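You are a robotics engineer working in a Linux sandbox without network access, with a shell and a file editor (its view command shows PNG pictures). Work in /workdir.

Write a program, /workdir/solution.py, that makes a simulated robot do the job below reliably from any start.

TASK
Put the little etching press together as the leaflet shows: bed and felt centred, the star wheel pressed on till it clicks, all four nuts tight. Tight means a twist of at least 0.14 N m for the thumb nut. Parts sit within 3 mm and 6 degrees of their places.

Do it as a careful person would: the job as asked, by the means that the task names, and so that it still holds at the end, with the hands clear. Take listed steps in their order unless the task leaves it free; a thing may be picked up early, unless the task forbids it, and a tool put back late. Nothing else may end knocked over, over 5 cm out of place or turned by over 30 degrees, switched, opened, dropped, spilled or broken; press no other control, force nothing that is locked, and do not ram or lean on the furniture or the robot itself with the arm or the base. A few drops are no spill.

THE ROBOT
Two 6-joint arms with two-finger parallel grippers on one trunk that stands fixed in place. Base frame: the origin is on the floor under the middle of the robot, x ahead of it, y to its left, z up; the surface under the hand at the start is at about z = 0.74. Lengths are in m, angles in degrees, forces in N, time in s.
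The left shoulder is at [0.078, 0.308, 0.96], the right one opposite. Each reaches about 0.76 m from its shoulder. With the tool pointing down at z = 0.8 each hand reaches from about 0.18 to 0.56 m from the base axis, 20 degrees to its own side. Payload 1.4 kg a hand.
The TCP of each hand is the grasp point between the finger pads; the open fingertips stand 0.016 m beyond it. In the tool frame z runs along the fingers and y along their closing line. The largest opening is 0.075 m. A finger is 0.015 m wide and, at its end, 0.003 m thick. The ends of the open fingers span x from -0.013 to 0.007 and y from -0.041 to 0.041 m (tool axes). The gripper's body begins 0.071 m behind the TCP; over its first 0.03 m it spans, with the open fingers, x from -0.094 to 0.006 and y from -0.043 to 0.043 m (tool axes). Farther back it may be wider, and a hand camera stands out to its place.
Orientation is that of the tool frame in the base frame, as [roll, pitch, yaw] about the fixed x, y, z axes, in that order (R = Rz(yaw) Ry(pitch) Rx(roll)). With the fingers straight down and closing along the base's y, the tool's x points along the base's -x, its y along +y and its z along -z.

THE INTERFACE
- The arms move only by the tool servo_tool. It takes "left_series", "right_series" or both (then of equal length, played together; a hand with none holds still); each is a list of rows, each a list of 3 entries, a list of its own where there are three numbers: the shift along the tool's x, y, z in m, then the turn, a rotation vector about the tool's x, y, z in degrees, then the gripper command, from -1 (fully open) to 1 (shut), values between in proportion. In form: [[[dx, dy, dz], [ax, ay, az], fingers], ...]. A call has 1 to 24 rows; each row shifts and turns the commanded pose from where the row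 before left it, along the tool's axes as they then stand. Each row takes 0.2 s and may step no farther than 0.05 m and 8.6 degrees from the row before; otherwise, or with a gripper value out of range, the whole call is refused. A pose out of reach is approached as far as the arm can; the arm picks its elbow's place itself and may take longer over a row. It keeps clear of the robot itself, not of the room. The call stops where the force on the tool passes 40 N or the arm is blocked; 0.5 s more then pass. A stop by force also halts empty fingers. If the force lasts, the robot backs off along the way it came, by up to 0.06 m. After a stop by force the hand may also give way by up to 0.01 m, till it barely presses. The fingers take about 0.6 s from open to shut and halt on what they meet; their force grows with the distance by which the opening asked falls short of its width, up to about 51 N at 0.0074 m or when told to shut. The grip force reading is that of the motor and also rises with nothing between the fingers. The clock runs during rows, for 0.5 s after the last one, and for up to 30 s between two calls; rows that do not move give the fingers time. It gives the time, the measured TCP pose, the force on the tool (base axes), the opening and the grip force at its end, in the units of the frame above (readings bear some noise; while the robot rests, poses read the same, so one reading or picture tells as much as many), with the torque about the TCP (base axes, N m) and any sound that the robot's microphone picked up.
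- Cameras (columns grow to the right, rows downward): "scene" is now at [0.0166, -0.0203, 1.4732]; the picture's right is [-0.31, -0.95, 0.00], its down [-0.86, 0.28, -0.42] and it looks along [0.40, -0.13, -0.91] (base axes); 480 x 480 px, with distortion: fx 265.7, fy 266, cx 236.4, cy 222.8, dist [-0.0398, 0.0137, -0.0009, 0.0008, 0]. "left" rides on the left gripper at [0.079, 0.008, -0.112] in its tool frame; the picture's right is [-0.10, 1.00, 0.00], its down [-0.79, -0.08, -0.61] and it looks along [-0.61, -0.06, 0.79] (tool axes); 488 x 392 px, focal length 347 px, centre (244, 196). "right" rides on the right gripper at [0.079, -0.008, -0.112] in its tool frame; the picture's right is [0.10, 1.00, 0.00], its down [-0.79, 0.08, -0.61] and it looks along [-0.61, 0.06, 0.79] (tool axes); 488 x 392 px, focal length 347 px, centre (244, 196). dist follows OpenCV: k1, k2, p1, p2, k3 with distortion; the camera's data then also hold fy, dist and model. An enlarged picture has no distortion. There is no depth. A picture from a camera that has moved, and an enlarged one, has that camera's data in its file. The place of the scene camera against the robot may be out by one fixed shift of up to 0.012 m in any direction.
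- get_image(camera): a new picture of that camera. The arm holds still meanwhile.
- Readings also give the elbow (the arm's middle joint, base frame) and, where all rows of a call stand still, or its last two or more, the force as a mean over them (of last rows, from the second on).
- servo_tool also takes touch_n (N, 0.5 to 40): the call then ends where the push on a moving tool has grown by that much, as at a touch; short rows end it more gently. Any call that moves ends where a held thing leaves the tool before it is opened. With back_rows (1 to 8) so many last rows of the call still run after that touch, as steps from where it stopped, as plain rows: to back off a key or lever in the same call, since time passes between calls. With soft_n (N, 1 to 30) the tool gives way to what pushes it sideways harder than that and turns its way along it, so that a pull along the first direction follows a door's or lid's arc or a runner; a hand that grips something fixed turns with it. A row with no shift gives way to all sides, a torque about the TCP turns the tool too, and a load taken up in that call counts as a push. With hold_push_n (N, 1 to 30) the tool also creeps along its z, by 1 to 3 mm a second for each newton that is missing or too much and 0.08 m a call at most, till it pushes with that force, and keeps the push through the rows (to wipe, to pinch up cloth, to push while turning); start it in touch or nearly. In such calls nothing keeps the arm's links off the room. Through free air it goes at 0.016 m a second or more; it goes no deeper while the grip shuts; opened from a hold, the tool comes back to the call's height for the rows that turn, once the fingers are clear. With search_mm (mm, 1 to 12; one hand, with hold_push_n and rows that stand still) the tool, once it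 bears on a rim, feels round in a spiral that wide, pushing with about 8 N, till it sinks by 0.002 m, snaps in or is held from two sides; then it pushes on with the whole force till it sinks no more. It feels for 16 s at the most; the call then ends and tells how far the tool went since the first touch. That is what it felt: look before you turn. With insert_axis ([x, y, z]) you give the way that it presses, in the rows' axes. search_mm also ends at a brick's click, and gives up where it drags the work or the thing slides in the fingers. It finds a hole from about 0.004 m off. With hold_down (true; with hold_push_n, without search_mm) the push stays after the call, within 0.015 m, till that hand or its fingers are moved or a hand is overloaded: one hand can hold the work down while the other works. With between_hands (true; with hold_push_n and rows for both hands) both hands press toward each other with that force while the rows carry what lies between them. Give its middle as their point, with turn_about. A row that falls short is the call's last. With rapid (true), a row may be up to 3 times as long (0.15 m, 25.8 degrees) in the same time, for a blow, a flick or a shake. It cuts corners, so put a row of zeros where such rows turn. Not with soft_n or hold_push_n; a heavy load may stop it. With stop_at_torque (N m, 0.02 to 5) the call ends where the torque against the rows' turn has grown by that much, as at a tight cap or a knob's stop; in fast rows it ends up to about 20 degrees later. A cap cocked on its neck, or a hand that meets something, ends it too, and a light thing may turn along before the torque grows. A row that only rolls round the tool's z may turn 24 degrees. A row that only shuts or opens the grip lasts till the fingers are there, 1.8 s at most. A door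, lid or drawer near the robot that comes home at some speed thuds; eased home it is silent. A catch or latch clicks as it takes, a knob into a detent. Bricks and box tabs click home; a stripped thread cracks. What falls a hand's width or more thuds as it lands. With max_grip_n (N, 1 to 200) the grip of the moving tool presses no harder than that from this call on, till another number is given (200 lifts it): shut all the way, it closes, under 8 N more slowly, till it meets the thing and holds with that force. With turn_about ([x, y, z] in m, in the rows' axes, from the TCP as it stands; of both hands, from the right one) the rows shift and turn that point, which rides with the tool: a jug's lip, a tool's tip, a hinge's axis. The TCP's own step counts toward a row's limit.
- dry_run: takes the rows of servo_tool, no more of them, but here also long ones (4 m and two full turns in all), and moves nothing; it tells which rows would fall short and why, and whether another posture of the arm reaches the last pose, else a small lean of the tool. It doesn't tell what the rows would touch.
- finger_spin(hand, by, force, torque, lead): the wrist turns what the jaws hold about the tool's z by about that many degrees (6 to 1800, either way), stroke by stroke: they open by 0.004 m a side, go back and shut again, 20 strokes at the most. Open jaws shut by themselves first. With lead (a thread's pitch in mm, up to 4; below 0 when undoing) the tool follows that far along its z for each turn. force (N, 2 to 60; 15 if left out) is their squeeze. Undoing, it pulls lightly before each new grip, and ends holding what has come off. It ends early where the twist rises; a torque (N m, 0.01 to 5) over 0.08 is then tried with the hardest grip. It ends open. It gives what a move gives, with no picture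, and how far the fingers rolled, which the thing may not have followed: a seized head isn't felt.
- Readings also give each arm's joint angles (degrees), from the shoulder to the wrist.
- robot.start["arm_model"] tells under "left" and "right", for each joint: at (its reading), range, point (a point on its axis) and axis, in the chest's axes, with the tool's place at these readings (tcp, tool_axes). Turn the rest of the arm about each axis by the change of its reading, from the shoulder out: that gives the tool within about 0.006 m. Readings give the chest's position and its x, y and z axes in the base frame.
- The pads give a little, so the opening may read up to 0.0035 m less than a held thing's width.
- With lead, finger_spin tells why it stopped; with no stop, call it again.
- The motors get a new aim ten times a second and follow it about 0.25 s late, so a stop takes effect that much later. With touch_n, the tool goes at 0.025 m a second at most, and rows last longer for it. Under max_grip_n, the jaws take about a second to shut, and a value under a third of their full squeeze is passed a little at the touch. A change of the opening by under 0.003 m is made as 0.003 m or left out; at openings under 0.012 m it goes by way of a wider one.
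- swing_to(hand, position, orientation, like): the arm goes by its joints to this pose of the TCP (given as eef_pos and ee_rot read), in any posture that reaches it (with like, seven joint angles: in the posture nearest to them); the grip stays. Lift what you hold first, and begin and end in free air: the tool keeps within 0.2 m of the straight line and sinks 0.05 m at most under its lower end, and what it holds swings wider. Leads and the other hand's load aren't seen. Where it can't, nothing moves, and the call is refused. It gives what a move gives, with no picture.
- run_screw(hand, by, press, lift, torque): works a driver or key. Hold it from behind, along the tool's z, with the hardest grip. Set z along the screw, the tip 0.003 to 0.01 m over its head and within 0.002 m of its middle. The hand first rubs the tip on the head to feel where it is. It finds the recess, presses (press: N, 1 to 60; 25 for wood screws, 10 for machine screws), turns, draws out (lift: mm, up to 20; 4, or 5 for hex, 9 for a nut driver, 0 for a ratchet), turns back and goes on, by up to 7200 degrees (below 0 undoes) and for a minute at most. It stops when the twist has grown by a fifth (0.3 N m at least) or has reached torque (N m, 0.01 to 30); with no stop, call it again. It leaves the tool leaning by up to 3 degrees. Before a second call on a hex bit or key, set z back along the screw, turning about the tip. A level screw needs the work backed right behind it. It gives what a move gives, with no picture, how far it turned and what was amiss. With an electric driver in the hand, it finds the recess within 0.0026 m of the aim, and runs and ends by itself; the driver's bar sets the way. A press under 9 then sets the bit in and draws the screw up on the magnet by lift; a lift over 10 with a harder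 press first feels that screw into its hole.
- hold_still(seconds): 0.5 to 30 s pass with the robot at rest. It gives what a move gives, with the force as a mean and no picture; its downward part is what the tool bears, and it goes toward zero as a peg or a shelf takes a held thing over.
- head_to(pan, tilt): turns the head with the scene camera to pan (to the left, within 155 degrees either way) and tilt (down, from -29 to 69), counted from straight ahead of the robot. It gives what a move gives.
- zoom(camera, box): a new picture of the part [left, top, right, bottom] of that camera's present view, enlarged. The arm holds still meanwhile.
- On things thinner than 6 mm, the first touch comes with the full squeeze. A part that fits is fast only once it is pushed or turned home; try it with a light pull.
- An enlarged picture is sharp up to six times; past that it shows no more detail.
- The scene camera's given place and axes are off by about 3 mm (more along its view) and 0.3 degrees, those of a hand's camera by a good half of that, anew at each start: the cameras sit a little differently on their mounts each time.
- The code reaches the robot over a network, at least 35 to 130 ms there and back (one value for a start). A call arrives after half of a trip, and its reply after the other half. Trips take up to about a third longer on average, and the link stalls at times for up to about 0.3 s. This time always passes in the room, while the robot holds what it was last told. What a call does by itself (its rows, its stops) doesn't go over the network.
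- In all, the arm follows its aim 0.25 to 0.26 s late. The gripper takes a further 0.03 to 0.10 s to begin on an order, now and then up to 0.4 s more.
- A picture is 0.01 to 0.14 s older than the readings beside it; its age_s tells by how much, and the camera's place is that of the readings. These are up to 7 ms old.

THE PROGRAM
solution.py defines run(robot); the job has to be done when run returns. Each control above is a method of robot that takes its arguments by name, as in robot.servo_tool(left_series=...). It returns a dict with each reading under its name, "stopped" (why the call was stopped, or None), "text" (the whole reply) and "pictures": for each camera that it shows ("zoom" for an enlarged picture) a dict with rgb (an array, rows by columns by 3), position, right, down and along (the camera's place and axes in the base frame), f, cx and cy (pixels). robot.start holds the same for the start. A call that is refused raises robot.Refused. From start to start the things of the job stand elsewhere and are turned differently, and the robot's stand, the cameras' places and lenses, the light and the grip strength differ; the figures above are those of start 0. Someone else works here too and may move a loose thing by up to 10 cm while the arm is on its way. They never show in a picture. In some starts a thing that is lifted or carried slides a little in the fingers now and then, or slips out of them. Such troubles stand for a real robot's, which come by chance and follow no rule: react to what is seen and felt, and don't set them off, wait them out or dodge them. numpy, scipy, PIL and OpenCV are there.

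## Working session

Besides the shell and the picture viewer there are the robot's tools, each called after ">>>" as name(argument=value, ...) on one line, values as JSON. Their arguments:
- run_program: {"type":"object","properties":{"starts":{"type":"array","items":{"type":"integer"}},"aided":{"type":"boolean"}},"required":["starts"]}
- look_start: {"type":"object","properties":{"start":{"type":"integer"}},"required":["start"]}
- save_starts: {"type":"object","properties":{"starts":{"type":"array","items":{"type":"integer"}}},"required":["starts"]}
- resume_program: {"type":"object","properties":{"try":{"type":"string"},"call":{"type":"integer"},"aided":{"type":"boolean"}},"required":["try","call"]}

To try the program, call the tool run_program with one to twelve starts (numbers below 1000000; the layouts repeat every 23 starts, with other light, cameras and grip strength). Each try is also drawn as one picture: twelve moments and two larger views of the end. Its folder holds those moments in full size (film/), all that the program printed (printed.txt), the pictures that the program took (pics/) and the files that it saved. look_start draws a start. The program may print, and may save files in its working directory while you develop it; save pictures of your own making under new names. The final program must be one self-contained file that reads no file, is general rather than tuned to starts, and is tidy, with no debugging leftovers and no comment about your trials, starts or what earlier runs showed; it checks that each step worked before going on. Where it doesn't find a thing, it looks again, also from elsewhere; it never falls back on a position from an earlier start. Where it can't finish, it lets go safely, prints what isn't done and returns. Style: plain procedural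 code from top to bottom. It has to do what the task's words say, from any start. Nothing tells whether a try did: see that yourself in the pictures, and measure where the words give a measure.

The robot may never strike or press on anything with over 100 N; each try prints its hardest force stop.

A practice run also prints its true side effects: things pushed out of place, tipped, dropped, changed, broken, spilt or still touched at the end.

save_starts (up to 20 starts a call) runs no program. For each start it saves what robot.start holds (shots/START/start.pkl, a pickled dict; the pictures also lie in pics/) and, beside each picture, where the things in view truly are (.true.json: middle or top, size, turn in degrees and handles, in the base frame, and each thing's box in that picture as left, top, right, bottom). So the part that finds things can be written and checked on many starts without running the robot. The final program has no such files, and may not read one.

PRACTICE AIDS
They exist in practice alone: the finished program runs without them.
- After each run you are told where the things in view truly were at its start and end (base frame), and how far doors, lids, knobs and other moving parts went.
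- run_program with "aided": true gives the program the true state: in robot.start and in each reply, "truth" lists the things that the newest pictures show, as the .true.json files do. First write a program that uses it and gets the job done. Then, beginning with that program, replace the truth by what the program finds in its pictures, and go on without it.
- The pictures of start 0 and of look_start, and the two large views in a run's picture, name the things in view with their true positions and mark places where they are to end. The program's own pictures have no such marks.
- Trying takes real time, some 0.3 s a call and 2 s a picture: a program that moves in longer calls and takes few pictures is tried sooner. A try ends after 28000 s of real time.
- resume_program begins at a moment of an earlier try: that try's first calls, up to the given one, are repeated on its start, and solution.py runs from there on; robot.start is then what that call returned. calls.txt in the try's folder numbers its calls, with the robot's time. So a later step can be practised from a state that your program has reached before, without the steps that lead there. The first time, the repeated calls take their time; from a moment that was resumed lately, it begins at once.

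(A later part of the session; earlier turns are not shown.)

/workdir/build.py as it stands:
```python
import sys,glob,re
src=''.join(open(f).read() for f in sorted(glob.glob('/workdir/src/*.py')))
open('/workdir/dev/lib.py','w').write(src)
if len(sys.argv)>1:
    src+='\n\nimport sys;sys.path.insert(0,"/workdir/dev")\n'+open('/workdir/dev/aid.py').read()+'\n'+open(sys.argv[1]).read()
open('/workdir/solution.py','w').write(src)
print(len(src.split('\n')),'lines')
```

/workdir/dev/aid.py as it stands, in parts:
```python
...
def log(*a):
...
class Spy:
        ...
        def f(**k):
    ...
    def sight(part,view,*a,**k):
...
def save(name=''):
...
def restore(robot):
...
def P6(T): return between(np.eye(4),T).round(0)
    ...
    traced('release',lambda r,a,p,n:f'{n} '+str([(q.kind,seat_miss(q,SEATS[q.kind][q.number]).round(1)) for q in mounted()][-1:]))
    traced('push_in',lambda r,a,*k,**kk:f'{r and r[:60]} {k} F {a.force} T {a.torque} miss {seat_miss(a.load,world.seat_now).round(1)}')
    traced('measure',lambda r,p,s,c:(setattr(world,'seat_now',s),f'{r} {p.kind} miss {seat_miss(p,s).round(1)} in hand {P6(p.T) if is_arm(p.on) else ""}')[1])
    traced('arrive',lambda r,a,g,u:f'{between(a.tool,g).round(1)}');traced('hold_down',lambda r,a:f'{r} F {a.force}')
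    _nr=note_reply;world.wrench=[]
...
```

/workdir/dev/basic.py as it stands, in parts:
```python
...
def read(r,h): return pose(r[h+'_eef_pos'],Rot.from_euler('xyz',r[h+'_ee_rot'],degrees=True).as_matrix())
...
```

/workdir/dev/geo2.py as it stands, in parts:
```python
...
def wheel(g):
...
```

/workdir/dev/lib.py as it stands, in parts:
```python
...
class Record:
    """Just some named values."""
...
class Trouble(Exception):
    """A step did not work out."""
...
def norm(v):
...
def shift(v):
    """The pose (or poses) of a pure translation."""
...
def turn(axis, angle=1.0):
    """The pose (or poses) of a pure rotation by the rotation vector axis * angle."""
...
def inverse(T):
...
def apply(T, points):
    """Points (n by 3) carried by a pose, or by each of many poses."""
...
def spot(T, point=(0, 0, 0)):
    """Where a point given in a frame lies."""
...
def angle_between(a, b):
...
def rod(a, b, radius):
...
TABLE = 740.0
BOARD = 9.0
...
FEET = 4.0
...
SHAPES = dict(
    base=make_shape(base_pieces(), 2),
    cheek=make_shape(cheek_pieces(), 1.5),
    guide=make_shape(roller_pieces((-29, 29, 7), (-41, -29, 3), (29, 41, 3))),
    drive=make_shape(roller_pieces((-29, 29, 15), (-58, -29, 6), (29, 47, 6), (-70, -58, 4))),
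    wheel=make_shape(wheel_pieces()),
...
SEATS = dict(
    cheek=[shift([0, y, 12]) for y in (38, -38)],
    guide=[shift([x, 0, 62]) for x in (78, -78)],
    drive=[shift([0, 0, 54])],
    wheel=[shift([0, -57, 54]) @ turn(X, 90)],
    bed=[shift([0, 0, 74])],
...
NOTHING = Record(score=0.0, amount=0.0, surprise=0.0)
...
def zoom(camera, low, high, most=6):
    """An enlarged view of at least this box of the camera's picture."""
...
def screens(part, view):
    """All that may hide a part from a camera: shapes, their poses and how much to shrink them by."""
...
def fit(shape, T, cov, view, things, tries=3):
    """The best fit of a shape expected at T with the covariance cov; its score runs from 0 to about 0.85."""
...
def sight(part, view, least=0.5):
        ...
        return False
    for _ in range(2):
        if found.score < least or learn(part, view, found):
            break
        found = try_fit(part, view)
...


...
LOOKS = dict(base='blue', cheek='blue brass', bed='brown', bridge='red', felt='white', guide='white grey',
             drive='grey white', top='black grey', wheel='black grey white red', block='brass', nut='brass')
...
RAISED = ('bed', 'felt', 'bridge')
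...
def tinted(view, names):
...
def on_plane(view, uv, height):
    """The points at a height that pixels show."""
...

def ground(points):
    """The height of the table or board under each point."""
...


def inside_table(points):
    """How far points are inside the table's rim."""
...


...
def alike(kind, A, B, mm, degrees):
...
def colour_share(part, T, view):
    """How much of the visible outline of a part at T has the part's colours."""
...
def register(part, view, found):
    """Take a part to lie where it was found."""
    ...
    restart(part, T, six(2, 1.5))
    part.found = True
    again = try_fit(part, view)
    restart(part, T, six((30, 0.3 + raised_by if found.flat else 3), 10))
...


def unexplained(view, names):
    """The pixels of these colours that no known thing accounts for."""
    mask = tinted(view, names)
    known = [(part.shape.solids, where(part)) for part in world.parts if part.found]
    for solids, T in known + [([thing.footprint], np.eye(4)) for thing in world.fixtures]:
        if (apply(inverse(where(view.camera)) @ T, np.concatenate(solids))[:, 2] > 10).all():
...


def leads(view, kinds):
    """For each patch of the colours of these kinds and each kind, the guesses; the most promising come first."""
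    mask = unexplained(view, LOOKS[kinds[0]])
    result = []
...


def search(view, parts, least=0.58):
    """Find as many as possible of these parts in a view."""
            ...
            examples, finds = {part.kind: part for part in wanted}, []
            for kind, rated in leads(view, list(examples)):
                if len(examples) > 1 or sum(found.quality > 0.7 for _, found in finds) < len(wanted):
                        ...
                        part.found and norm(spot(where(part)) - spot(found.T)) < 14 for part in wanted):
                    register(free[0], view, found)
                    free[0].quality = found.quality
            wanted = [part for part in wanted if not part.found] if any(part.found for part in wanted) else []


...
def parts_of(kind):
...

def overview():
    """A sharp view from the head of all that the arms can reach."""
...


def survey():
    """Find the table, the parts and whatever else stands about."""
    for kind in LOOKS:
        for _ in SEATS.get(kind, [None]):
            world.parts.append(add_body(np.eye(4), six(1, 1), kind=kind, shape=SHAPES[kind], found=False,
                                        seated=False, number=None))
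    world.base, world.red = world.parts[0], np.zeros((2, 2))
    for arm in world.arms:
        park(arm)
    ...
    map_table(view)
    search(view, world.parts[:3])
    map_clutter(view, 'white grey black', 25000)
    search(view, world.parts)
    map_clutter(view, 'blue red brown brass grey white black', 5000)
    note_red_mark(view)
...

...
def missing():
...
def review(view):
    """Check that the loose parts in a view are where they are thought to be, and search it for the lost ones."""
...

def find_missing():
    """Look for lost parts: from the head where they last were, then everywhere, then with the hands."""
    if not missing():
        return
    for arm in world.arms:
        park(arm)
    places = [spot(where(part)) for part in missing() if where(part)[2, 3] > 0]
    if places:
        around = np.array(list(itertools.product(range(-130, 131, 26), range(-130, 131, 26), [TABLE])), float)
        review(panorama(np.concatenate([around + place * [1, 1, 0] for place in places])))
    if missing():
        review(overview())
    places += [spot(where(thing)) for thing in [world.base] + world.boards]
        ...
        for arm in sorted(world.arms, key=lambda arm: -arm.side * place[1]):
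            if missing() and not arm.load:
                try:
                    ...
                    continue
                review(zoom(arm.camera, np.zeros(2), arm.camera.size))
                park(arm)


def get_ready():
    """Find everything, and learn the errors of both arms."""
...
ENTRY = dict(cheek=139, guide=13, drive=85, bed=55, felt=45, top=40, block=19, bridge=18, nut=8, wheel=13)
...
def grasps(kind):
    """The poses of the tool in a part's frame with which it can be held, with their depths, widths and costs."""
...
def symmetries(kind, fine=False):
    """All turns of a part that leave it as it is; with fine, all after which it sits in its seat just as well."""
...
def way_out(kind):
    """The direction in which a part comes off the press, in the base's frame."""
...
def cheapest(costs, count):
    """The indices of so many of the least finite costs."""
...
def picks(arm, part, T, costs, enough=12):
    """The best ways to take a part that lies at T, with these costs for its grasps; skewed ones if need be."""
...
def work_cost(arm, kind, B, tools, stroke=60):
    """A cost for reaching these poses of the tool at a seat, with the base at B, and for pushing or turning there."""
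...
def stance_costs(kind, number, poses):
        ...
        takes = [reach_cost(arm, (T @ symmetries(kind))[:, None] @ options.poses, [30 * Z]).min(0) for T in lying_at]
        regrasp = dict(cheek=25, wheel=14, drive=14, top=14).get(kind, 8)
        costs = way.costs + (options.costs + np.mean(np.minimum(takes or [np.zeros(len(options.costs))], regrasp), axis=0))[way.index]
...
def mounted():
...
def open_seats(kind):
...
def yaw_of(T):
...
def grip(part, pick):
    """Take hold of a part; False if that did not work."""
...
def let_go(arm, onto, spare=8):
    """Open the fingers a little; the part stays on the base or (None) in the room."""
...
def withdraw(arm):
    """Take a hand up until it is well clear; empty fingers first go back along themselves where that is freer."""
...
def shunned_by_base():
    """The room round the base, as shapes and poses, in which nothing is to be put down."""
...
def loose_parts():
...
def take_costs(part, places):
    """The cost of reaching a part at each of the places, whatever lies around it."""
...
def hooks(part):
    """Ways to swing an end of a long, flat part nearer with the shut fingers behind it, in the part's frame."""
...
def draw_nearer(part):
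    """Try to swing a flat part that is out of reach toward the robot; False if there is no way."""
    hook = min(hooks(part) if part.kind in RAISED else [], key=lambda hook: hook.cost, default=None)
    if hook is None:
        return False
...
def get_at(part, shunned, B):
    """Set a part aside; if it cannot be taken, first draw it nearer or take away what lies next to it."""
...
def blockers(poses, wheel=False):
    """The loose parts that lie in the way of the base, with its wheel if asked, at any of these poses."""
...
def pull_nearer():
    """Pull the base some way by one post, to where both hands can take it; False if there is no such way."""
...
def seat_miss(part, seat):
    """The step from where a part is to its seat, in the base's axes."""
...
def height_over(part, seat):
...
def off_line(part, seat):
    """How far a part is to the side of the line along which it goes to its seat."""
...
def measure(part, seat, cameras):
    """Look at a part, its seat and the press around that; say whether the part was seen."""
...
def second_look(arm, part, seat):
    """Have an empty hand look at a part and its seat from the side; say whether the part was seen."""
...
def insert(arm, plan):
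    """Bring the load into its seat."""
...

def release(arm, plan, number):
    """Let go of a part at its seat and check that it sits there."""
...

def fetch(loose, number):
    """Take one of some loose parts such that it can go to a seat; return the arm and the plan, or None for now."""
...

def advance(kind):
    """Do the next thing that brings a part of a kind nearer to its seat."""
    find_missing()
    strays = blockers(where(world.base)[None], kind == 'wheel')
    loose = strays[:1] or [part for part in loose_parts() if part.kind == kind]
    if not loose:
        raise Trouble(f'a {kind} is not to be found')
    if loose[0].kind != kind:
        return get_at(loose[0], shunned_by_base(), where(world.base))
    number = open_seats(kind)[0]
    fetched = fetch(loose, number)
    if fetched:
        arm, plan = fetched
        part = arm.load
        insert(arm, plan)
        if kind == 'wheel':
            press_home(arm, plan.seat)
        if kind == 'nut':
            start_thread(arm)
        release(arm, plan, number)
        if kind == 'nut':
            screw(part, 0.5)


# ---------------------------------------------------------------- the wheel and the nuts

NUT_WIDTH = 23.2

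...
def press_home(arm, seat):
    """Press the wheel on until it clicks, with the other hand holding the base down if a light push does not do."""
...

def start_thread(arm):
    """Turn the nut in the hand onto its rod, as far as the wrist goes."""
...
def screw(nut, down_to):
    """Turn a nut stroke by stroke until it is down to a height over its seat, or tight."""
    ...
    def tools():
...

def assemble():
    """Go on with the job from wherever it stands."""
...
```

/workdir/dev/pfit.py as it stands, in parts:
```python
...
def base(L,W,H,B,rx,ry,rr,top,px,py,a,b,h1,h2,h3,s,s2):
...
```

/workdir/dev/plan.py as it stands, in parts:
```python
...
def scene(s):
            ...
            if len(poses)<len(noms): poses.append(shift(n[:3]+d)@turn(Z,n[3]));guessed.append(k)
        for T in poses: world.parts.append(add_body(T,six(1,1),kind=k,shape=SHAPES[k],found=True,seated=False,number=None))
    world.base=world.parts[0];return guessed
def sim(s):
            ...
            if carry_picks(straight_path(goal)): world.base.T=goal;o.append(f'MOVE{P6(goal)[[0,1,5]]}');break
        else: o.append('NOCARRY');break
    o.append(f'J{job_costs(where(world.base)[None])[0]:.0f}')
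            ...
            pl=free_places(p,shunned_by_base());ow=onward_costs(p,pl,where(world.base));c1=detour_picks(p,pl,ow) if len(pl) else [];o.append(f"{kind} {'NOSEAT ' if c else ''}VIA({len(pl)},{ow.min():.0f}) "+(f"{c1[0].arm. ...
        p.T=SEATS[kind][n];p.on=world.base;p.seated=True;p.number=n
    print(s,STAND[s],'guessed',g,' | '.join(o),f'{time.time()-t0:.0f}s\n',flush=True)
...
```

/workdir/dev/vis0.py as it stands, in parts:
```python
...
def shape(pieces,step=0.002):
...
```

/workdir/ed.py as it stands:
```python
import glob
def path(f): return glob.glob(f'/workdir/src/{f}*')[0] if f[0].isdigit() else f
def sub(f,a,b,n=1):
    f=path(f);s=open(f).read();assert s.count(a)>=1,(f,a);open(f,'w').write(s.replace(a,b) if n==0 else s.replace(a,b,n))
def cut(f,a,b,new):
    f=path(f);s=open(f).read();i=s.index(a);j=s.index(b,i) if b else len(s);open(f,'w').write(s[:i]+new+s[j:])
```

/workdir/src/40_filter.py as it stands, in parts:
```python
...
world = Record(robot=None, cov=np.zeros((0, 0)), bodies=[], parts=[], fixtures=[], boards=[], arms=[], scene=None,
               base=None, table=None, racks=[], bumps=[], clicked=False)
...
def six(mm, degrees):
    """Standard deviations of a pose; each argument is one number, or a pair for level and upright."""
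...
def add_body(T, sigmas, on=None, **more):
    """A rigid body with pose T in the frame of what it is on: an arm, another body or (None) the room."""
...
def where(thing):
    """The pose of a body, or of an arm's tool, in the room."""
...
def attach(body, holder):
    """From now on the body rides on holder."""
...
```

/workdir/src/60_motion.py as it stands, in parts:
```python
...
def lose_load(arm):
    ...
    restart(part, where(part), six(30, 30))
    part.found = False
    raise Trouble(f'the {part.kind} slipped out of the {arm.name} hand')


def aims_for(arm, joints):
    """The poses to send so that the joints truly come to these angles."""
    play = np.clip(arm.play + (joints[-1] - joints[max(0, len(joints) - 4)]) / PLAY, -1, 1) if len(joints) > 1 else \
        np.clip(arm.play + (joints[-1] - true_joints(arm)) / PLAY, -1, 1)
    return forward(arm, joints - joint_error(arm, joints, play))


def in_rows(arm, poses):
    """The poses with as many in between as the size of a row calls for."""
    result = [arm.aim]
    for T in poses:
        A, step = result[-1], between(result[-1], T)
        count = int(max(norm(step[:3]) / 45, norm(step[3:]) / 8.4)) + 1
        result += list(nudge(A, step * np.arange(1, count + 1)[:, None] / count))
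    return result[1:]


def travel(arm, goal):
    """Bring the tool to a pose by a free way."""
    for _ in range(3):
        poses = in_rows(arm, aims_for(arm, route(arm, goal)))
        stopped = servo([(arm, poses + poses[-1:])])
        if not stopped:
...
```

```bash
cd /workdir && grep -c "def draw_nearer" src/75*.py && cat > /tmp/e2.py <<'E'
from ed import *
cut('55',"def ground(points)","def inside_table",'''def floors():
    """The level tops that things may lie on, the lowest first: half their sizes, their poses and their heights."""
    tops = [(board.shape.high[:2], where(board), TABLE + BOARD) for board in world.boards]
    if world.base.found:
        tops.append((np.array([104.5, 50.2]), where(world.base), TABLE + FEET + 12))
    return tops + [(part.shape.high[:2], where(part), spot(where(part))[2] + part.shape.high[2])
                   for part in world.parts if part.seated and part.kind in ('bed', 'felt')]


def ground(points):
    """The height of the table, board or press under each point."""
    heights = np.full(points.shape[:-1], TABLE)
    for half, T, height in floors():
        heights[(np.abs(apply(inverse(T), points)[..., :2]) < half).all(-1)] = height
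    return heights


def floor_seen(view, uv):
    """The height of the floor that something small at a pixel lies on."""
    return max([TABLE] + [height for _, _, height in floors() if ground(on_plane(view, uv, height + 7))[0] >= height])


''')
sub('55',"""    for _ in range(2):
        centres = spot(poses, middle)
        places = on_plane(view, np.tile(corner + size / 2, (len(poses), 1)), np.maximum(centres[:, 2:], TABLE))""",
"""    floor = floor_seen(view, corner + size / 2)
    for _ in range(2):
        centres = spot(poses, middle)
        places = on_plane(view, np.tile(corner + size / 2, (len(poses), 1)), np.maximum(centres[:, 2:], floor + 2))""")
sub('55','''def unexplained(view, names):
    """The pixels of these colours that no known thing accounts for."""
    mask = tinted(view, names)
    known = [(part.shape.solids, where(part)) for part in world.parts if part.found]
''','''def unexplained(view, names, in_front=False):
    """The pixels of these colours that no known thing accounts for; with in_front, parts of other colours do not."""
    mask = tinted(view, names)
    known = [(part.shape.solids, where(part)) for part in world.parts
             if part.found and not (in_front and set(names.split()).isdisjoint(LOOKS[part.kind].split()))]
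''')
sub('55',"def leads(view, kinds):","def leads(view, kinds, in_front):")
sub('55',"mask = unexplained(view, LOOKS[kinds[0]])","mask = unexplained(view, LOOKS[kinds[0]], in_front)")
sub('55',"def search(view, parts, least=0.58):","def search(view, parts, least=0.58, in_front=False):")
sub('55',"leads(view, list(examples))","leads(view, list(examples), in_front)")
sub('55',"""                    register(free[0], view, found)
                    free[0].quality = found.quality
""","""                    register(free[0], view, found)
""")
sub('55',"    part.found = True\n    again","    part.found, part.sought = True, False\n    again")
sub('65',"seated=False, number=None))","sought=False, seated=False, number=None, tight=False))")
sub('65',"""                part.found = False
    search(view, world.parts)

""","""                part.found = False
    search_seats(view)
    search(view, world.parts)
    search(view, world.parts, 0.64, True)


def search_seats(view):
    \"\"\"Look whether a lost part that is due next has fallen onto its place on the press, or part of the way there.\"\"\"
    due = [kind for kind in SEATS if open_seats(kind)][:1]
    for part in [part for part in missing() if part.kind in due and world.base.found]:
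        spins = turn(Z, np.arange(0, 90, 15) if part.kind == 'wheel' else [0])
        heights = shift(np.arange(0, ENTRY[part.kind] + 3, 6)[:, None] * way_out(part.kind))
        poses = np.concatenate([where(world.base) @ heights @ SEATS[part.kind][number] @ spin
                                for number in open_seats(part.kind) for spin in spins])
        things, best = screens(part, view), (0.6, None)
        for T in poses:
            taken = any(twin.found and alike(part.kind, where(twin), T, 9, 180) for twin in parts_of(part.kind))
            found = NOTHING if taken else fit(part.shape, T, np.diag(six(2, 3) ** 2), view, things, 1)
            if found.amount > 25 and found.score > best[0]:
                best = max(best, (found.score * np.sqrt(min(1, colour_share(part, found.T, view) / 0.7)), found.T),
                           key=lambda pair: pair[0])
        if best[1] is not None:
            restart(part, best[1], six(2, 3))
            part.found, part.sought = sight(part, view), False

""")
sub('65','''def find_missing():
    """Look for lost parts: from the head where they last were, then everywhere, then with the hands."""
    if not missing():
        return
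''','''def find_missing():
    """Look for newly lost parts: from the head where they last were, then everywhere, then with the hands."""
    def lost():
        return [part for part in missing() if not part.sought]

    if not lost():
        return
''')
sub('65',"for part in missing() if where(part)[2, 3] > 0]","for part in lost() if where(part)[2, 3] > 0]")
sub('65',"""around = np.array(list(itertools.product(range(-130, 131, 26), range(-130, 131, 26), [TABLE])), float)""","""around = np.array(list(itertools.product(range(-130, 131, 26), range(-130, 131, 26), (TABLE, TABLE + 100))), float)""")
sub('65',"    if missing():\n        review(overview())","    if lost():\n        review(overview())")
sub('65',"            if missing() and not arm.load:","            if lost() and not arm.load:")
sub('65',"""                review(zoom(arm.camera, np.zeros(2), arm.camera.size))
                park(arm)
""","""                review(zoom(arm.camera, np.zeros(2), arm.camera.size))
                park(arm)
    for part in missing():
        part.sought = True
""")
sub('65','''    for kind in LOOKS:
        for _ in SEATS.get(kind, [None]):
            world.parts.append(add_body(np.eye(4), six(1, 1), kind=kind, shape=SHAPES[kind], found=False,
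                                        sought=False, seated=False, number=None, tight=False))
    world.base, world.red = world.parts[0], np.zeros((2, 2))
    for arm in world.arms:''','''    world.fixtures, world.red = [], np.zeros((2, 2))
    for part in world.parts:
        part.found = False
    for arm in world.arms:''')
sub('65',"def overview():",'''def list_parts():
    for kind in LOOKS:
        for _ in SEATS.get(kind, [None]):
            world.parts.append(add_body(np.eye(4), six(1, 1), kind=kind, shape=SHAPES[kind], found=False,
                                        sought=False, seated=False, number=None, tight=False))
    world.base = world.parts[0]


def overview():''')
sub('65',"""    search(view, world.parts[:3])
""","""    search(view, world.parts[:3])
    if not world.base.found:
        raise Trouble('the base is not to be found')
""")
cut('85',"def release(","def fetch(",'''def sits(part, number):
    """Whether a part is in a seat; a nut or the wheel may still have some way to go on its rod."""
    seat = SEATS[part.kind][number]
    miss, height = seat_miss(part, seat), height_over(part, seat)
    deep = abs(height) < 2.5 or 0 < height < dict(nut=12, wheel=7).get(part.kind, 0)
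    return deep and off_line(part, seat) < 2.2 and norm(miss[3:]) < dict(bridge=9, nut=9, wheel=6).get(part.kind, 4)


def release(arm, plan, number):
    """Let go of a part at its seat and check that it sits there."""
    part = arm.load
    let_go(arm, world.base)
    withdraw(arm)
    if part.kind == 'nut':
        plan.seat = shift(height_over(part, plan.seat) * Z) @ plan.seat
    restart(part, where(world.base) @ plan.seat, six(1.5, 2), world.base)
    part.found = measure(part, plan.seat, [arm.camera, world.scene])
    if not part.found or not sits(part, number):
        part.found = second_look(arm, part, plan.seat)
    if not part.found or not sits(part, number):
        attach(part, None)
        raise Trouble(f'the {part.kind} does not sit right')
    part.seated, part.number = True, number


''')
cut('85',"def advance(",None,'''def advance(kind):
    """Do the next thing that brings a part of a kind nearer to its seat."""
    find_missing()
    loose = [part for part in loose_parts() if part.kind == kind]
    if not loose:
        for part in parts_of(kind):
            part.sought = False
        raise Trouble(f'a {kind} is not to be found')
    for part, number in itertools.product(loose, open_seats(kind)):
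        if sits(part, number):
            attach(part, world.base)
            part.seated, part.number = True, number
            return
    strays = blockers(where(world.base)[None], kind == 'wheel')
    if strays and strays[0].kind != kind:
        return get_at(strays[0], shunned_by_base(), where(world.base))
    number = open_seats(kind)[0]
    fetched = fetch(strays[:1] or loose, number)
    if fetched:
        arm, plan = fetched
        insert(arm, plan)
        if kind == 'wheel':
            press_home(arm, plan.seat)
        if kind == 'nut':
            start_thread(arm)
        release(arm, plan, number)
''')
sub('87',"def start_thread",'''def press_again(wheel):
    """Take hold of the wheel on its shaft and press it home."""
    B, T = where(world.base), where(wheel)
    options = [pick for arm in world.arms for pick in picks(arm, wheel, T, grasps('wheel').costs, 100)]
    costs = np.array([pick.own + work_cost(pick.arm, 'wheel', B, inverse(B) @ T @ pick.hold[None])[0] for pick in options])
    for i in cheapest(costs, 1):
        if grip(wheel, options[i]):
            wheel.seated, seat = False, SEATS['wheel'][0] @ symmetries('wheel', True)
            seat = seat[(seat[:, :3, :3] * (inverse(B) @ T)[:3, :3]).sum((1, 2)).argmax()]
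            press_home(options[i].arm, seat)
            release(options[i].arm, Record(seat=seat), 0)


def start_thread''')
cut('90',"def assemble",None,'''def attempt(step, *arguments, tries=8):
    """Run a step, and after each trouble free the hands and run it again; False if it never gets through."""
    for count in range(tries):
        try:
            if count:
                free_hands()
            step(*arguments)
            return True
        except (Trouble, world.robot.Refused) as trouble:
            print('Trouble:', trouble)
    return False


def mount(kind):
    """Bring all parts of a kind to their seats."""
    for _ in range(5 * len(SEATS[kind]) + 5):
        if open_seats(kind):
            advance(kind)
    if open_seats(kind):
        raise Trouble(f'no headway with the {kind}')
    if kind == 'wheel' and not world.clicked:
        press_again(parts_of('wheel')[0])
        if not world.clicked:
            raise Trouble('the wheel does not click')


def tighten():
    """Run all nuts down, then tighten them in turn."""
    for down_to in (0.5, -9, -9):
        for nut in sorted(parts_of('nut'), key=lambda nut: nut.number):
            screw(nut, down_to)
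''')
E
python3 /tmp/e2.py; cat > dev/x_go.py <<'E'
import traceback
_adv=advance
def advance(kind):
    if kind==open('/workdir/dev/stop.txt').read().strip(): raise KeyboardInterrupt
    _adv(kind);save(kind)
_fh=free_hands
def free_hands():
    save('trouble?');_fh()
_T=Trouble.__init__
def _init(s,*a):
    _T(s,*a)
    if 'look from' not in a[0]: log('TROUBLE',*a,[f.name for f in traceback.extract_stack()[-5:-1]])
Trouble.__init__=_init
def run(robot):
    if not restore(robot):
        wake(Spy(robot));list_parts()
        if not attempt(get_ready,tries=2): return
        log(world.red,[spot(b.T) for b in world.boards],[p.kind for p in missing()]);save()
    try:
        if not mounted(): attempt(place_base,tries=4)
        for kind in SEATS:
            if not attempt(mount,kind,tries=5): break
        else: attempt(tighten,tries=2)
    except KeyboardInterrupt: pass
    except Exception: traceback.print_exc(limit=-4,file=sys.stdout)
    attempt(free_hands,tries=2);save('end')
    log('END',[(q.kind,seat_miss(q,SEATS[q.kind][q.number]).round(1)[:3]) for q in mounted()],f'cpu {time.process_time():.0f}')
E
sed -i "s/traced('push_in'/traced('draw_nearer',lambda r,p:f'{r} {P6(where(p))}');traced('set_aside',lambda r,p,*k:f'{r} {p.kind}');traced('register',lambda r,p,v,f:f'{p.kind} q{f.quality:.2f} {P6(where(p))}');traced('push_in'/; s/traced('hold_down',lambda r,a:/traced('hold_down',lambda r,a,s:/" dev/aid.py
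python3 build.py dev/x_go.py; cd dev; sed -i "s/found=True,seated=False,number=None))/found=True,seated=False,number=None,sought=False))/; s/    world.base=world.parts\[0\];return guessed/    world.base=world.parts[0];world.racks=[(p.shape,where(p)) for p in world.parts if p.kind in RACKED];return guessed/" plan.py
python3 - <<'E'
import re
s=open('plan.py').read()
s=s.replace("""        p.T=SEATS[kind][n];p.on""","""            if not c1 and kind in RAISED and getattr(p,'drawn',0)<2:
                h=min(hooks(p),key=lambda h:h.cost,default=None);p.drawn=getattr(p,'drawn',0)+1
                if h: o.append(f'HOOK {h.arm.name[0]}{h.cost:.0f} lean{angle_between(h.tools[0,:3,2],-Z):.0f} end{h.tools[0,0,3]:.0f} turn{yaw_of(h.swing):.0f}');p.T=p.T@h.swing;continue
        p.T=SEATS[kind][n];p.on""")
s=s.replace("""        else: o.append('NOCARRY');break""","""        else:
            lib.clear_and_haul=lambda pk,path,sw:(setattr(world.base,'T',path[-1]),o.append(f'PULL{pk[0].arm.name[0]}{P6(path[-1])[[0,1,5]]}'))
            if not pull_nearer(): o.append('NOCARRY');break""")
open('plan.py','w').write(s)
E
(python3 plan.py 0 1 7 13 10 6 2 > /tmp/p1.txt 2>&1 &) ; timeout 560 python3 plan.py 16 4 9 3 19 14 17 > /tmp/p2.txt 2>&1; sleep 5; cat /tmp/p1.txt /tmp/p2.txt | sed 's/guessed \[[^]]*\]//' | grep .
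```

```text
1
2884 lines
Traceback (most recent call last):
  File "/workdir/dev/plan.py", line 63, in <module>
    for a in sys.argv[1:]: sim(int(a))
                           ~~~^^^^^^^^
  File "/workdir/dev/plan.py", line 36, in sim
    g=scene(s);t0=time.time();o=[f'{P6(where(world.base))[[0,1,5]]}']
  File "/workdir/dev/plan.py", line 29, in scene
    if k in('block','nut') and t['tilt']>20: T=grounded(SHAPES[k],T@turn(X,90))
                                               ~~~~~~~~^^^^^^^^^^^^^^^^^^^^^^^^
  File "/workdir/dev/lib.py", line 900, in grounded
    return shift(-(points[..., 2] - ground(points)).min(-1)[..., None] * Z) @ T
                                    ~~~~~~^^^^^^^^
  File "/workdir/dev/lib.py", line 882, in ground
    for half, T, height in floors():
                           ~~~~~~^^
  File "/workdir/dev/lib.py", line 873, in floors
    if world.base.found:
       ^^^^^^^^^^^^^^^^
AttributeError: 'NoneType' object has no attribute 'found'
```

```bash
cd /workdir/dev; sed -i "s/        for T in poses: world.parts.append(\(.*\))$/        for T in poses: world.parts.append(\1);world.base=world.parts[0]/" plan.py
(python3 plan.py 0 1 7 13 10 6 2 > /tmp/p1.txt 2>&1 &) ; timeout 560 python3 plan.py 16 4 9 3 19 14 17 > /tmp/p2.txt 2>&1; sleep 5; cat /tmp/p1.txt /tmp/p2.txt | sed 's/guessed \[[^]]*\]//' | grep .
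```

```text
0 (0, 0)  [ 382. -158.   -4.] | best [356. -80.   0.]84 [ 356. -100.    0.]89 [386. -80.   0.]91 | MOVE[356. -80.   0.] | J84 | cheek l1 | cheek l3 | guide r7 | guide l5 | drive r17 d38 | strays [] | wheel r7 | bed r17 d2 | felt r10 | top r3 | block r1 | block l3 | bridge l8 | bridge l9 | nut r6 d9 | nut r8 d9 | nut l5 d9 | nut l9 d9 113s
1 (0, 50)  [ 460. -133. -164.] | best [356. -30.   0.]78 [356. -50.   0.]81 [362. -50.  15.]82 | MOVE[356. -50. 180.] | J97 | cheek l1 | cheek l1 | guide l5 | guide r9 | drive VIA(407,17) r17 | strays [] | wheel VIA(416,8) r23 | bed r4 | felt r10 | top r3 | block l2 d3 | block l2 | bridge l8 | bridge l8 | nut r5 d9 | nut l5 d9 | nut l10 d9 | nut l6 d9 10s
7 (50, 50)  [ 506. -112.   97.] | best [410. -50.  15.]108 [404. -50.   0.]110 [404. -30.   0.]111 | MOVE[410. -50.  15.] | J108 | cheek l1 | cheek l3 | guide l14 | guide l5 | drive r17 d38 | strays [] | wheel r7 | bed r13 | felt r13 | top r3 | block l2 | block l21 d6 | bridge l8 | bridge l9 | nut l8 d9 | nut r8 d9 | nut l6 d9 | nut l12 d9 9s
13 (50, 100)  [535. -55. -80.] | best [410. -10.  15.]95 [410. -30.  15.]97 [404.  10.   0.]97 | MOVE[410. -10.  15.] | J95 | cheek l1 | cheek l2 | guide l13 | guide l5 | drive r17 d38 | strays [] | wheel r7 | bed r15 | felt r17 | top r3 | block l2 | block l3 d3 | bridge l8 | bridge VIA(724,8) NONE | HOOK l42 lean10 end-25 turn-15 | bridge VIA(724,8) NONE | HOOK l42 lean10 end25 turn15 | bridge VIA(724,8) NONE | nut l6 d9 | nut r10 d9 | nut l6 d9 | nut l8 d9 20s
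10 (100, 100)  [ 543.  -53. -102.] | best [422. -50. -75.]119 [464. -30.  30.]128 [434. -30. -90.]129 | MOVE[422. -50. -75.] | J119 | cheek l4 | cheek l3 | guide r18 | guide l5 | drive r17 d38 | strays [] | wheel VIA(204,9) r41 | bed VIA(82,12) NONE | HOOK r15 lean40 end-86 turn25 | bed r8 d2 | felt r12 | top r3 | block l3 | block l2 d3 | bridge l11 | bridge l10 | nut r12 d9 | nut l11 d9 | nut l9 d9 | nut l7 d9 11s
6 (100, 100)  [539. -57. -84.] | best [422. -40. -75.]123 [464.   0.  15.]128 [464. -20.  30.]129 | MOVE[422. -40. -75.] | J123 | cheek l3 | cheek l3 | guide r18 | guide l5 | drive r17 d38 | strays [] | wheel VIA(200,9) r17 | bed VIA(78,12) NONE | HOOK r15 lean40 end-86 turn25 | bed r8 d2 | felt r12 | top r3 | block l3 | block l2 | bridge l11 | bridge l17 | nut l9 d9 | nut l9 d9 | nut l9 d9 | nut VIA(560,6) l22 13s
2 (100, 150)  [561.  10.  54.] | best [ 422.   10. -105.]110 [464.  50.  15.]114 [464.  30.  30.]114 | MOVE[464.  30.  30.] | J114 | cheek l3 | cheek l3 | guide l14 | guide l5 | drive r17 d38 | strays [] | wheel r8 | bed VIA(78,13) NONE | HOOK r17 lean40 end86 turn-25 | bed VIA(78,13) r62 | felt r21 | top r4 d3 | block l2 | block l2 | bridge l10 | bridge l10 | nut l6 d9 | nut l12 d9 | nut l6 d9 | nut l11 d9 9s
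16 (150, 150)  [548.  50.   7.] | best [512.  30.  30.]159 [512.  10.  30.]165 [506.  10.  45.]166 | NOCARRY | J228 | cheek l4 | cheek l18 | guide VIA(190,5) NONE | guide l9 | drive r19 d30 | strays [] | wheel r11 | bed VIA(22,40) NONE | HOOK r37 lean50 end86 turn-25 | bed VIA(22,40) NONE | felt VIA(70,40) r64 | top r6 d6 | block l3 | block l5 | bridge l16 | bridge l20 | nut l14 d9 | nut l17 d9 | nut l9 d9 | nut VIA(429,12) l23 122s
4 (100, 200)  [ 582.   60. -132.] | best [ 422.   60. -105.]95 [ 422.   40. -105.]97 [464.  80.  30.]100 | MOVE[ 422.   60. -105.] | J95 | cheek l3 | cheek l3 | guide l9 | guide l5 | drive r17 d38 | strays [] | wheel r11 | bed VIA(82,12) NONE | HOOK r17 lean40 end86 turn-25 | bed r26 d2 | felt r17 | top r4 d3 | block l2 | block l1 | bridge l10 | bridge l8 | nut l8 d9 | nut l6 d9 | nut l7 d9 | nut l5 d9 12s
9 (100, 200)  [552.  27.  90.] | best [ 422.   50. -105.]101 [434.  70. -90.]106 [464.  70.  30.]106 | MOVE[464.  70.  30.] | J106 | cheek l3 | cheek l3 | guide l12 | guide l5 | drive r17 d38 | strays [] | wheel r8 | bed VIA(56,14) NONE | HOOK r17 lean40 end86 turn-25 | bed VIA(56,14) r64 | felt r19 | top r4 d3 | block l1 | block l3 | bridge l10 | bridge l12 | nut l5 d9 | nut l11 d9 | nut l6 d9 | nut VIA(532,8) l15 16s
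3 (100, 250)  [512. 103. -76.] | best [464. 120. -90.]117 [434. 120. -90.]118 [ 452.  100. -105.]118 | MOVE[464. 120. -90.] | J117 | cheek l3 | cheek l3 | guide l10 | guide l5 | drive r20 d30 | strays [] | wheel r9 | bed VIA(72,13) NONE | HOOK r17 lean40 end86 turn-25 | bed r22 d2 | felt r17 | top r7 d6 | block l2 | block l20 d6 | bridge l9 | bridge l8 | nut l8 d9 | nut l6 d9 | nut VIA(530,6) l20 | nut VIA(558,6) l19 17s
19 (100, 250)  [ 514.   97. -103.] | best [434. 120. -90.]95 [ 422.  100. -105.]96 [434. 100. -90.]97 | MOVE[434. 120. -90.] | J95 | cheek l3 | cheek l3 | guide l8 | guide l5 | drive r19 d38 | strays [] | wheel r15 | bed VIA(80,40) NONE | HOOK r17 lean40 end86 turn-25 | bed r22 d2 | felt r17 | top r5 d6 | block l2 | block l2 | bridge l9 | bridge l8 | nut l7 d9 | nut l5 d9 | nut l6 d9 | nut l5 d9 10s
14 (100, 100)  [ 572.  -61. -155.] | best [422. -40. -75.]115 [464.   0.  15.]118 [452. -40. -75.]121 | MOVE[422. -40. -75.] | J115 | cheek l3 | cheek l3 | guide r18 | guide l5 | drive r17 d38 | strays [] | wheel VIA(200,9) r41 | bed VIA(78,12) NONE | HOOK r13 lean40 end-86 turn25 | bed r7 d2 | felt r11 | top r3 | block l3 | block l2 d3 | bridge l9 | bridge l11 | nut r12 d9 | nut l9 d9 | nut l9 d9 | nut l6 d9 12s
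17 (50, 50)  [ 485. -162.    0.] | best [404. -40.   0.]103 [410. -60.  15.]103 [404. -60.   0.]104 | MOVE[404. -40.   0.] | J103 | cheek l1 | cheek l3 | guide r14 | guide l5 | drive r17 d38 | strays [] | wheel r7 | bed r17 d2 | felt r12 | top r3 | block l2 | block l3 | bridge l8 | bridge l9 | nut l6 d9 | nut r8 d9 | nut l6 d9 | nut l8 d9 9s
```

```bash
cd /workdir && python3 - <<'E'
from ed import *
sub('72',"dict(cheek=25, wheel=14, drive=14, top=14)","dict(cheek=25, wheel=32, drive=16, top=14)")
sub('75',"""    hook = min(hooks(part) if part.kind in RAISED else [], key=lambda hook: hook.cost, default=None)
""","""    far = part.kind in RAISED and take_costs(part, where(part)[None])[0] > 4
    hook = min(hooks(part) if far else [], key=lambda hook: hook.cost, default=None)
""")
E
python3 build.py dev/x_go.py; rm -f dev/resume.txt; cat dev/stop.txt; cd dev; cat > t.py <<'E'
from plan import *
for s in (0,7,13,10,9,16):
    scene(s);print(s,[(p.kind,take_costs(p,where(p)[None])[0].round(1)) for p in world.parts if p.kind in RAISED])
E
python3 t.py
```

```text
2885 lines
none
0 [('bed', np.float64(0.3)), ('felt', np.float64(0.0)), ('bridge', np.float64(0.0)), ('bridge', np.float64(0.0))]
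7 [('bed', np.float64(3.3)), ('felt', np.float64(0.0)), ('bridge', np.float64(0.0)), ('bridge', np.float64(0.1))]
13 [('bed', np.float64(6.1)), ('felt', np.float64(0.0)), ('bridge', np.float64(0.0)), ('bridge', np.float64(inf))]
10 [('bed', np.float64(inf)), ('felt', np.float64(0.7)), ('bridge', np.float64(0.1)), ('bridge', np.float64(1.3))]
9 [('bed', np.float64(inf)), ('felt', np.float64(0.7)), ('bridge', np.float64(0.2)), ('bridge', np.float64(1.6))]
16 [('bed', np.float64(inf)), ('felt', np.float64(inf)), ('bridge', np.float64(inf)), ('bridge', np.float64(inf))]
```

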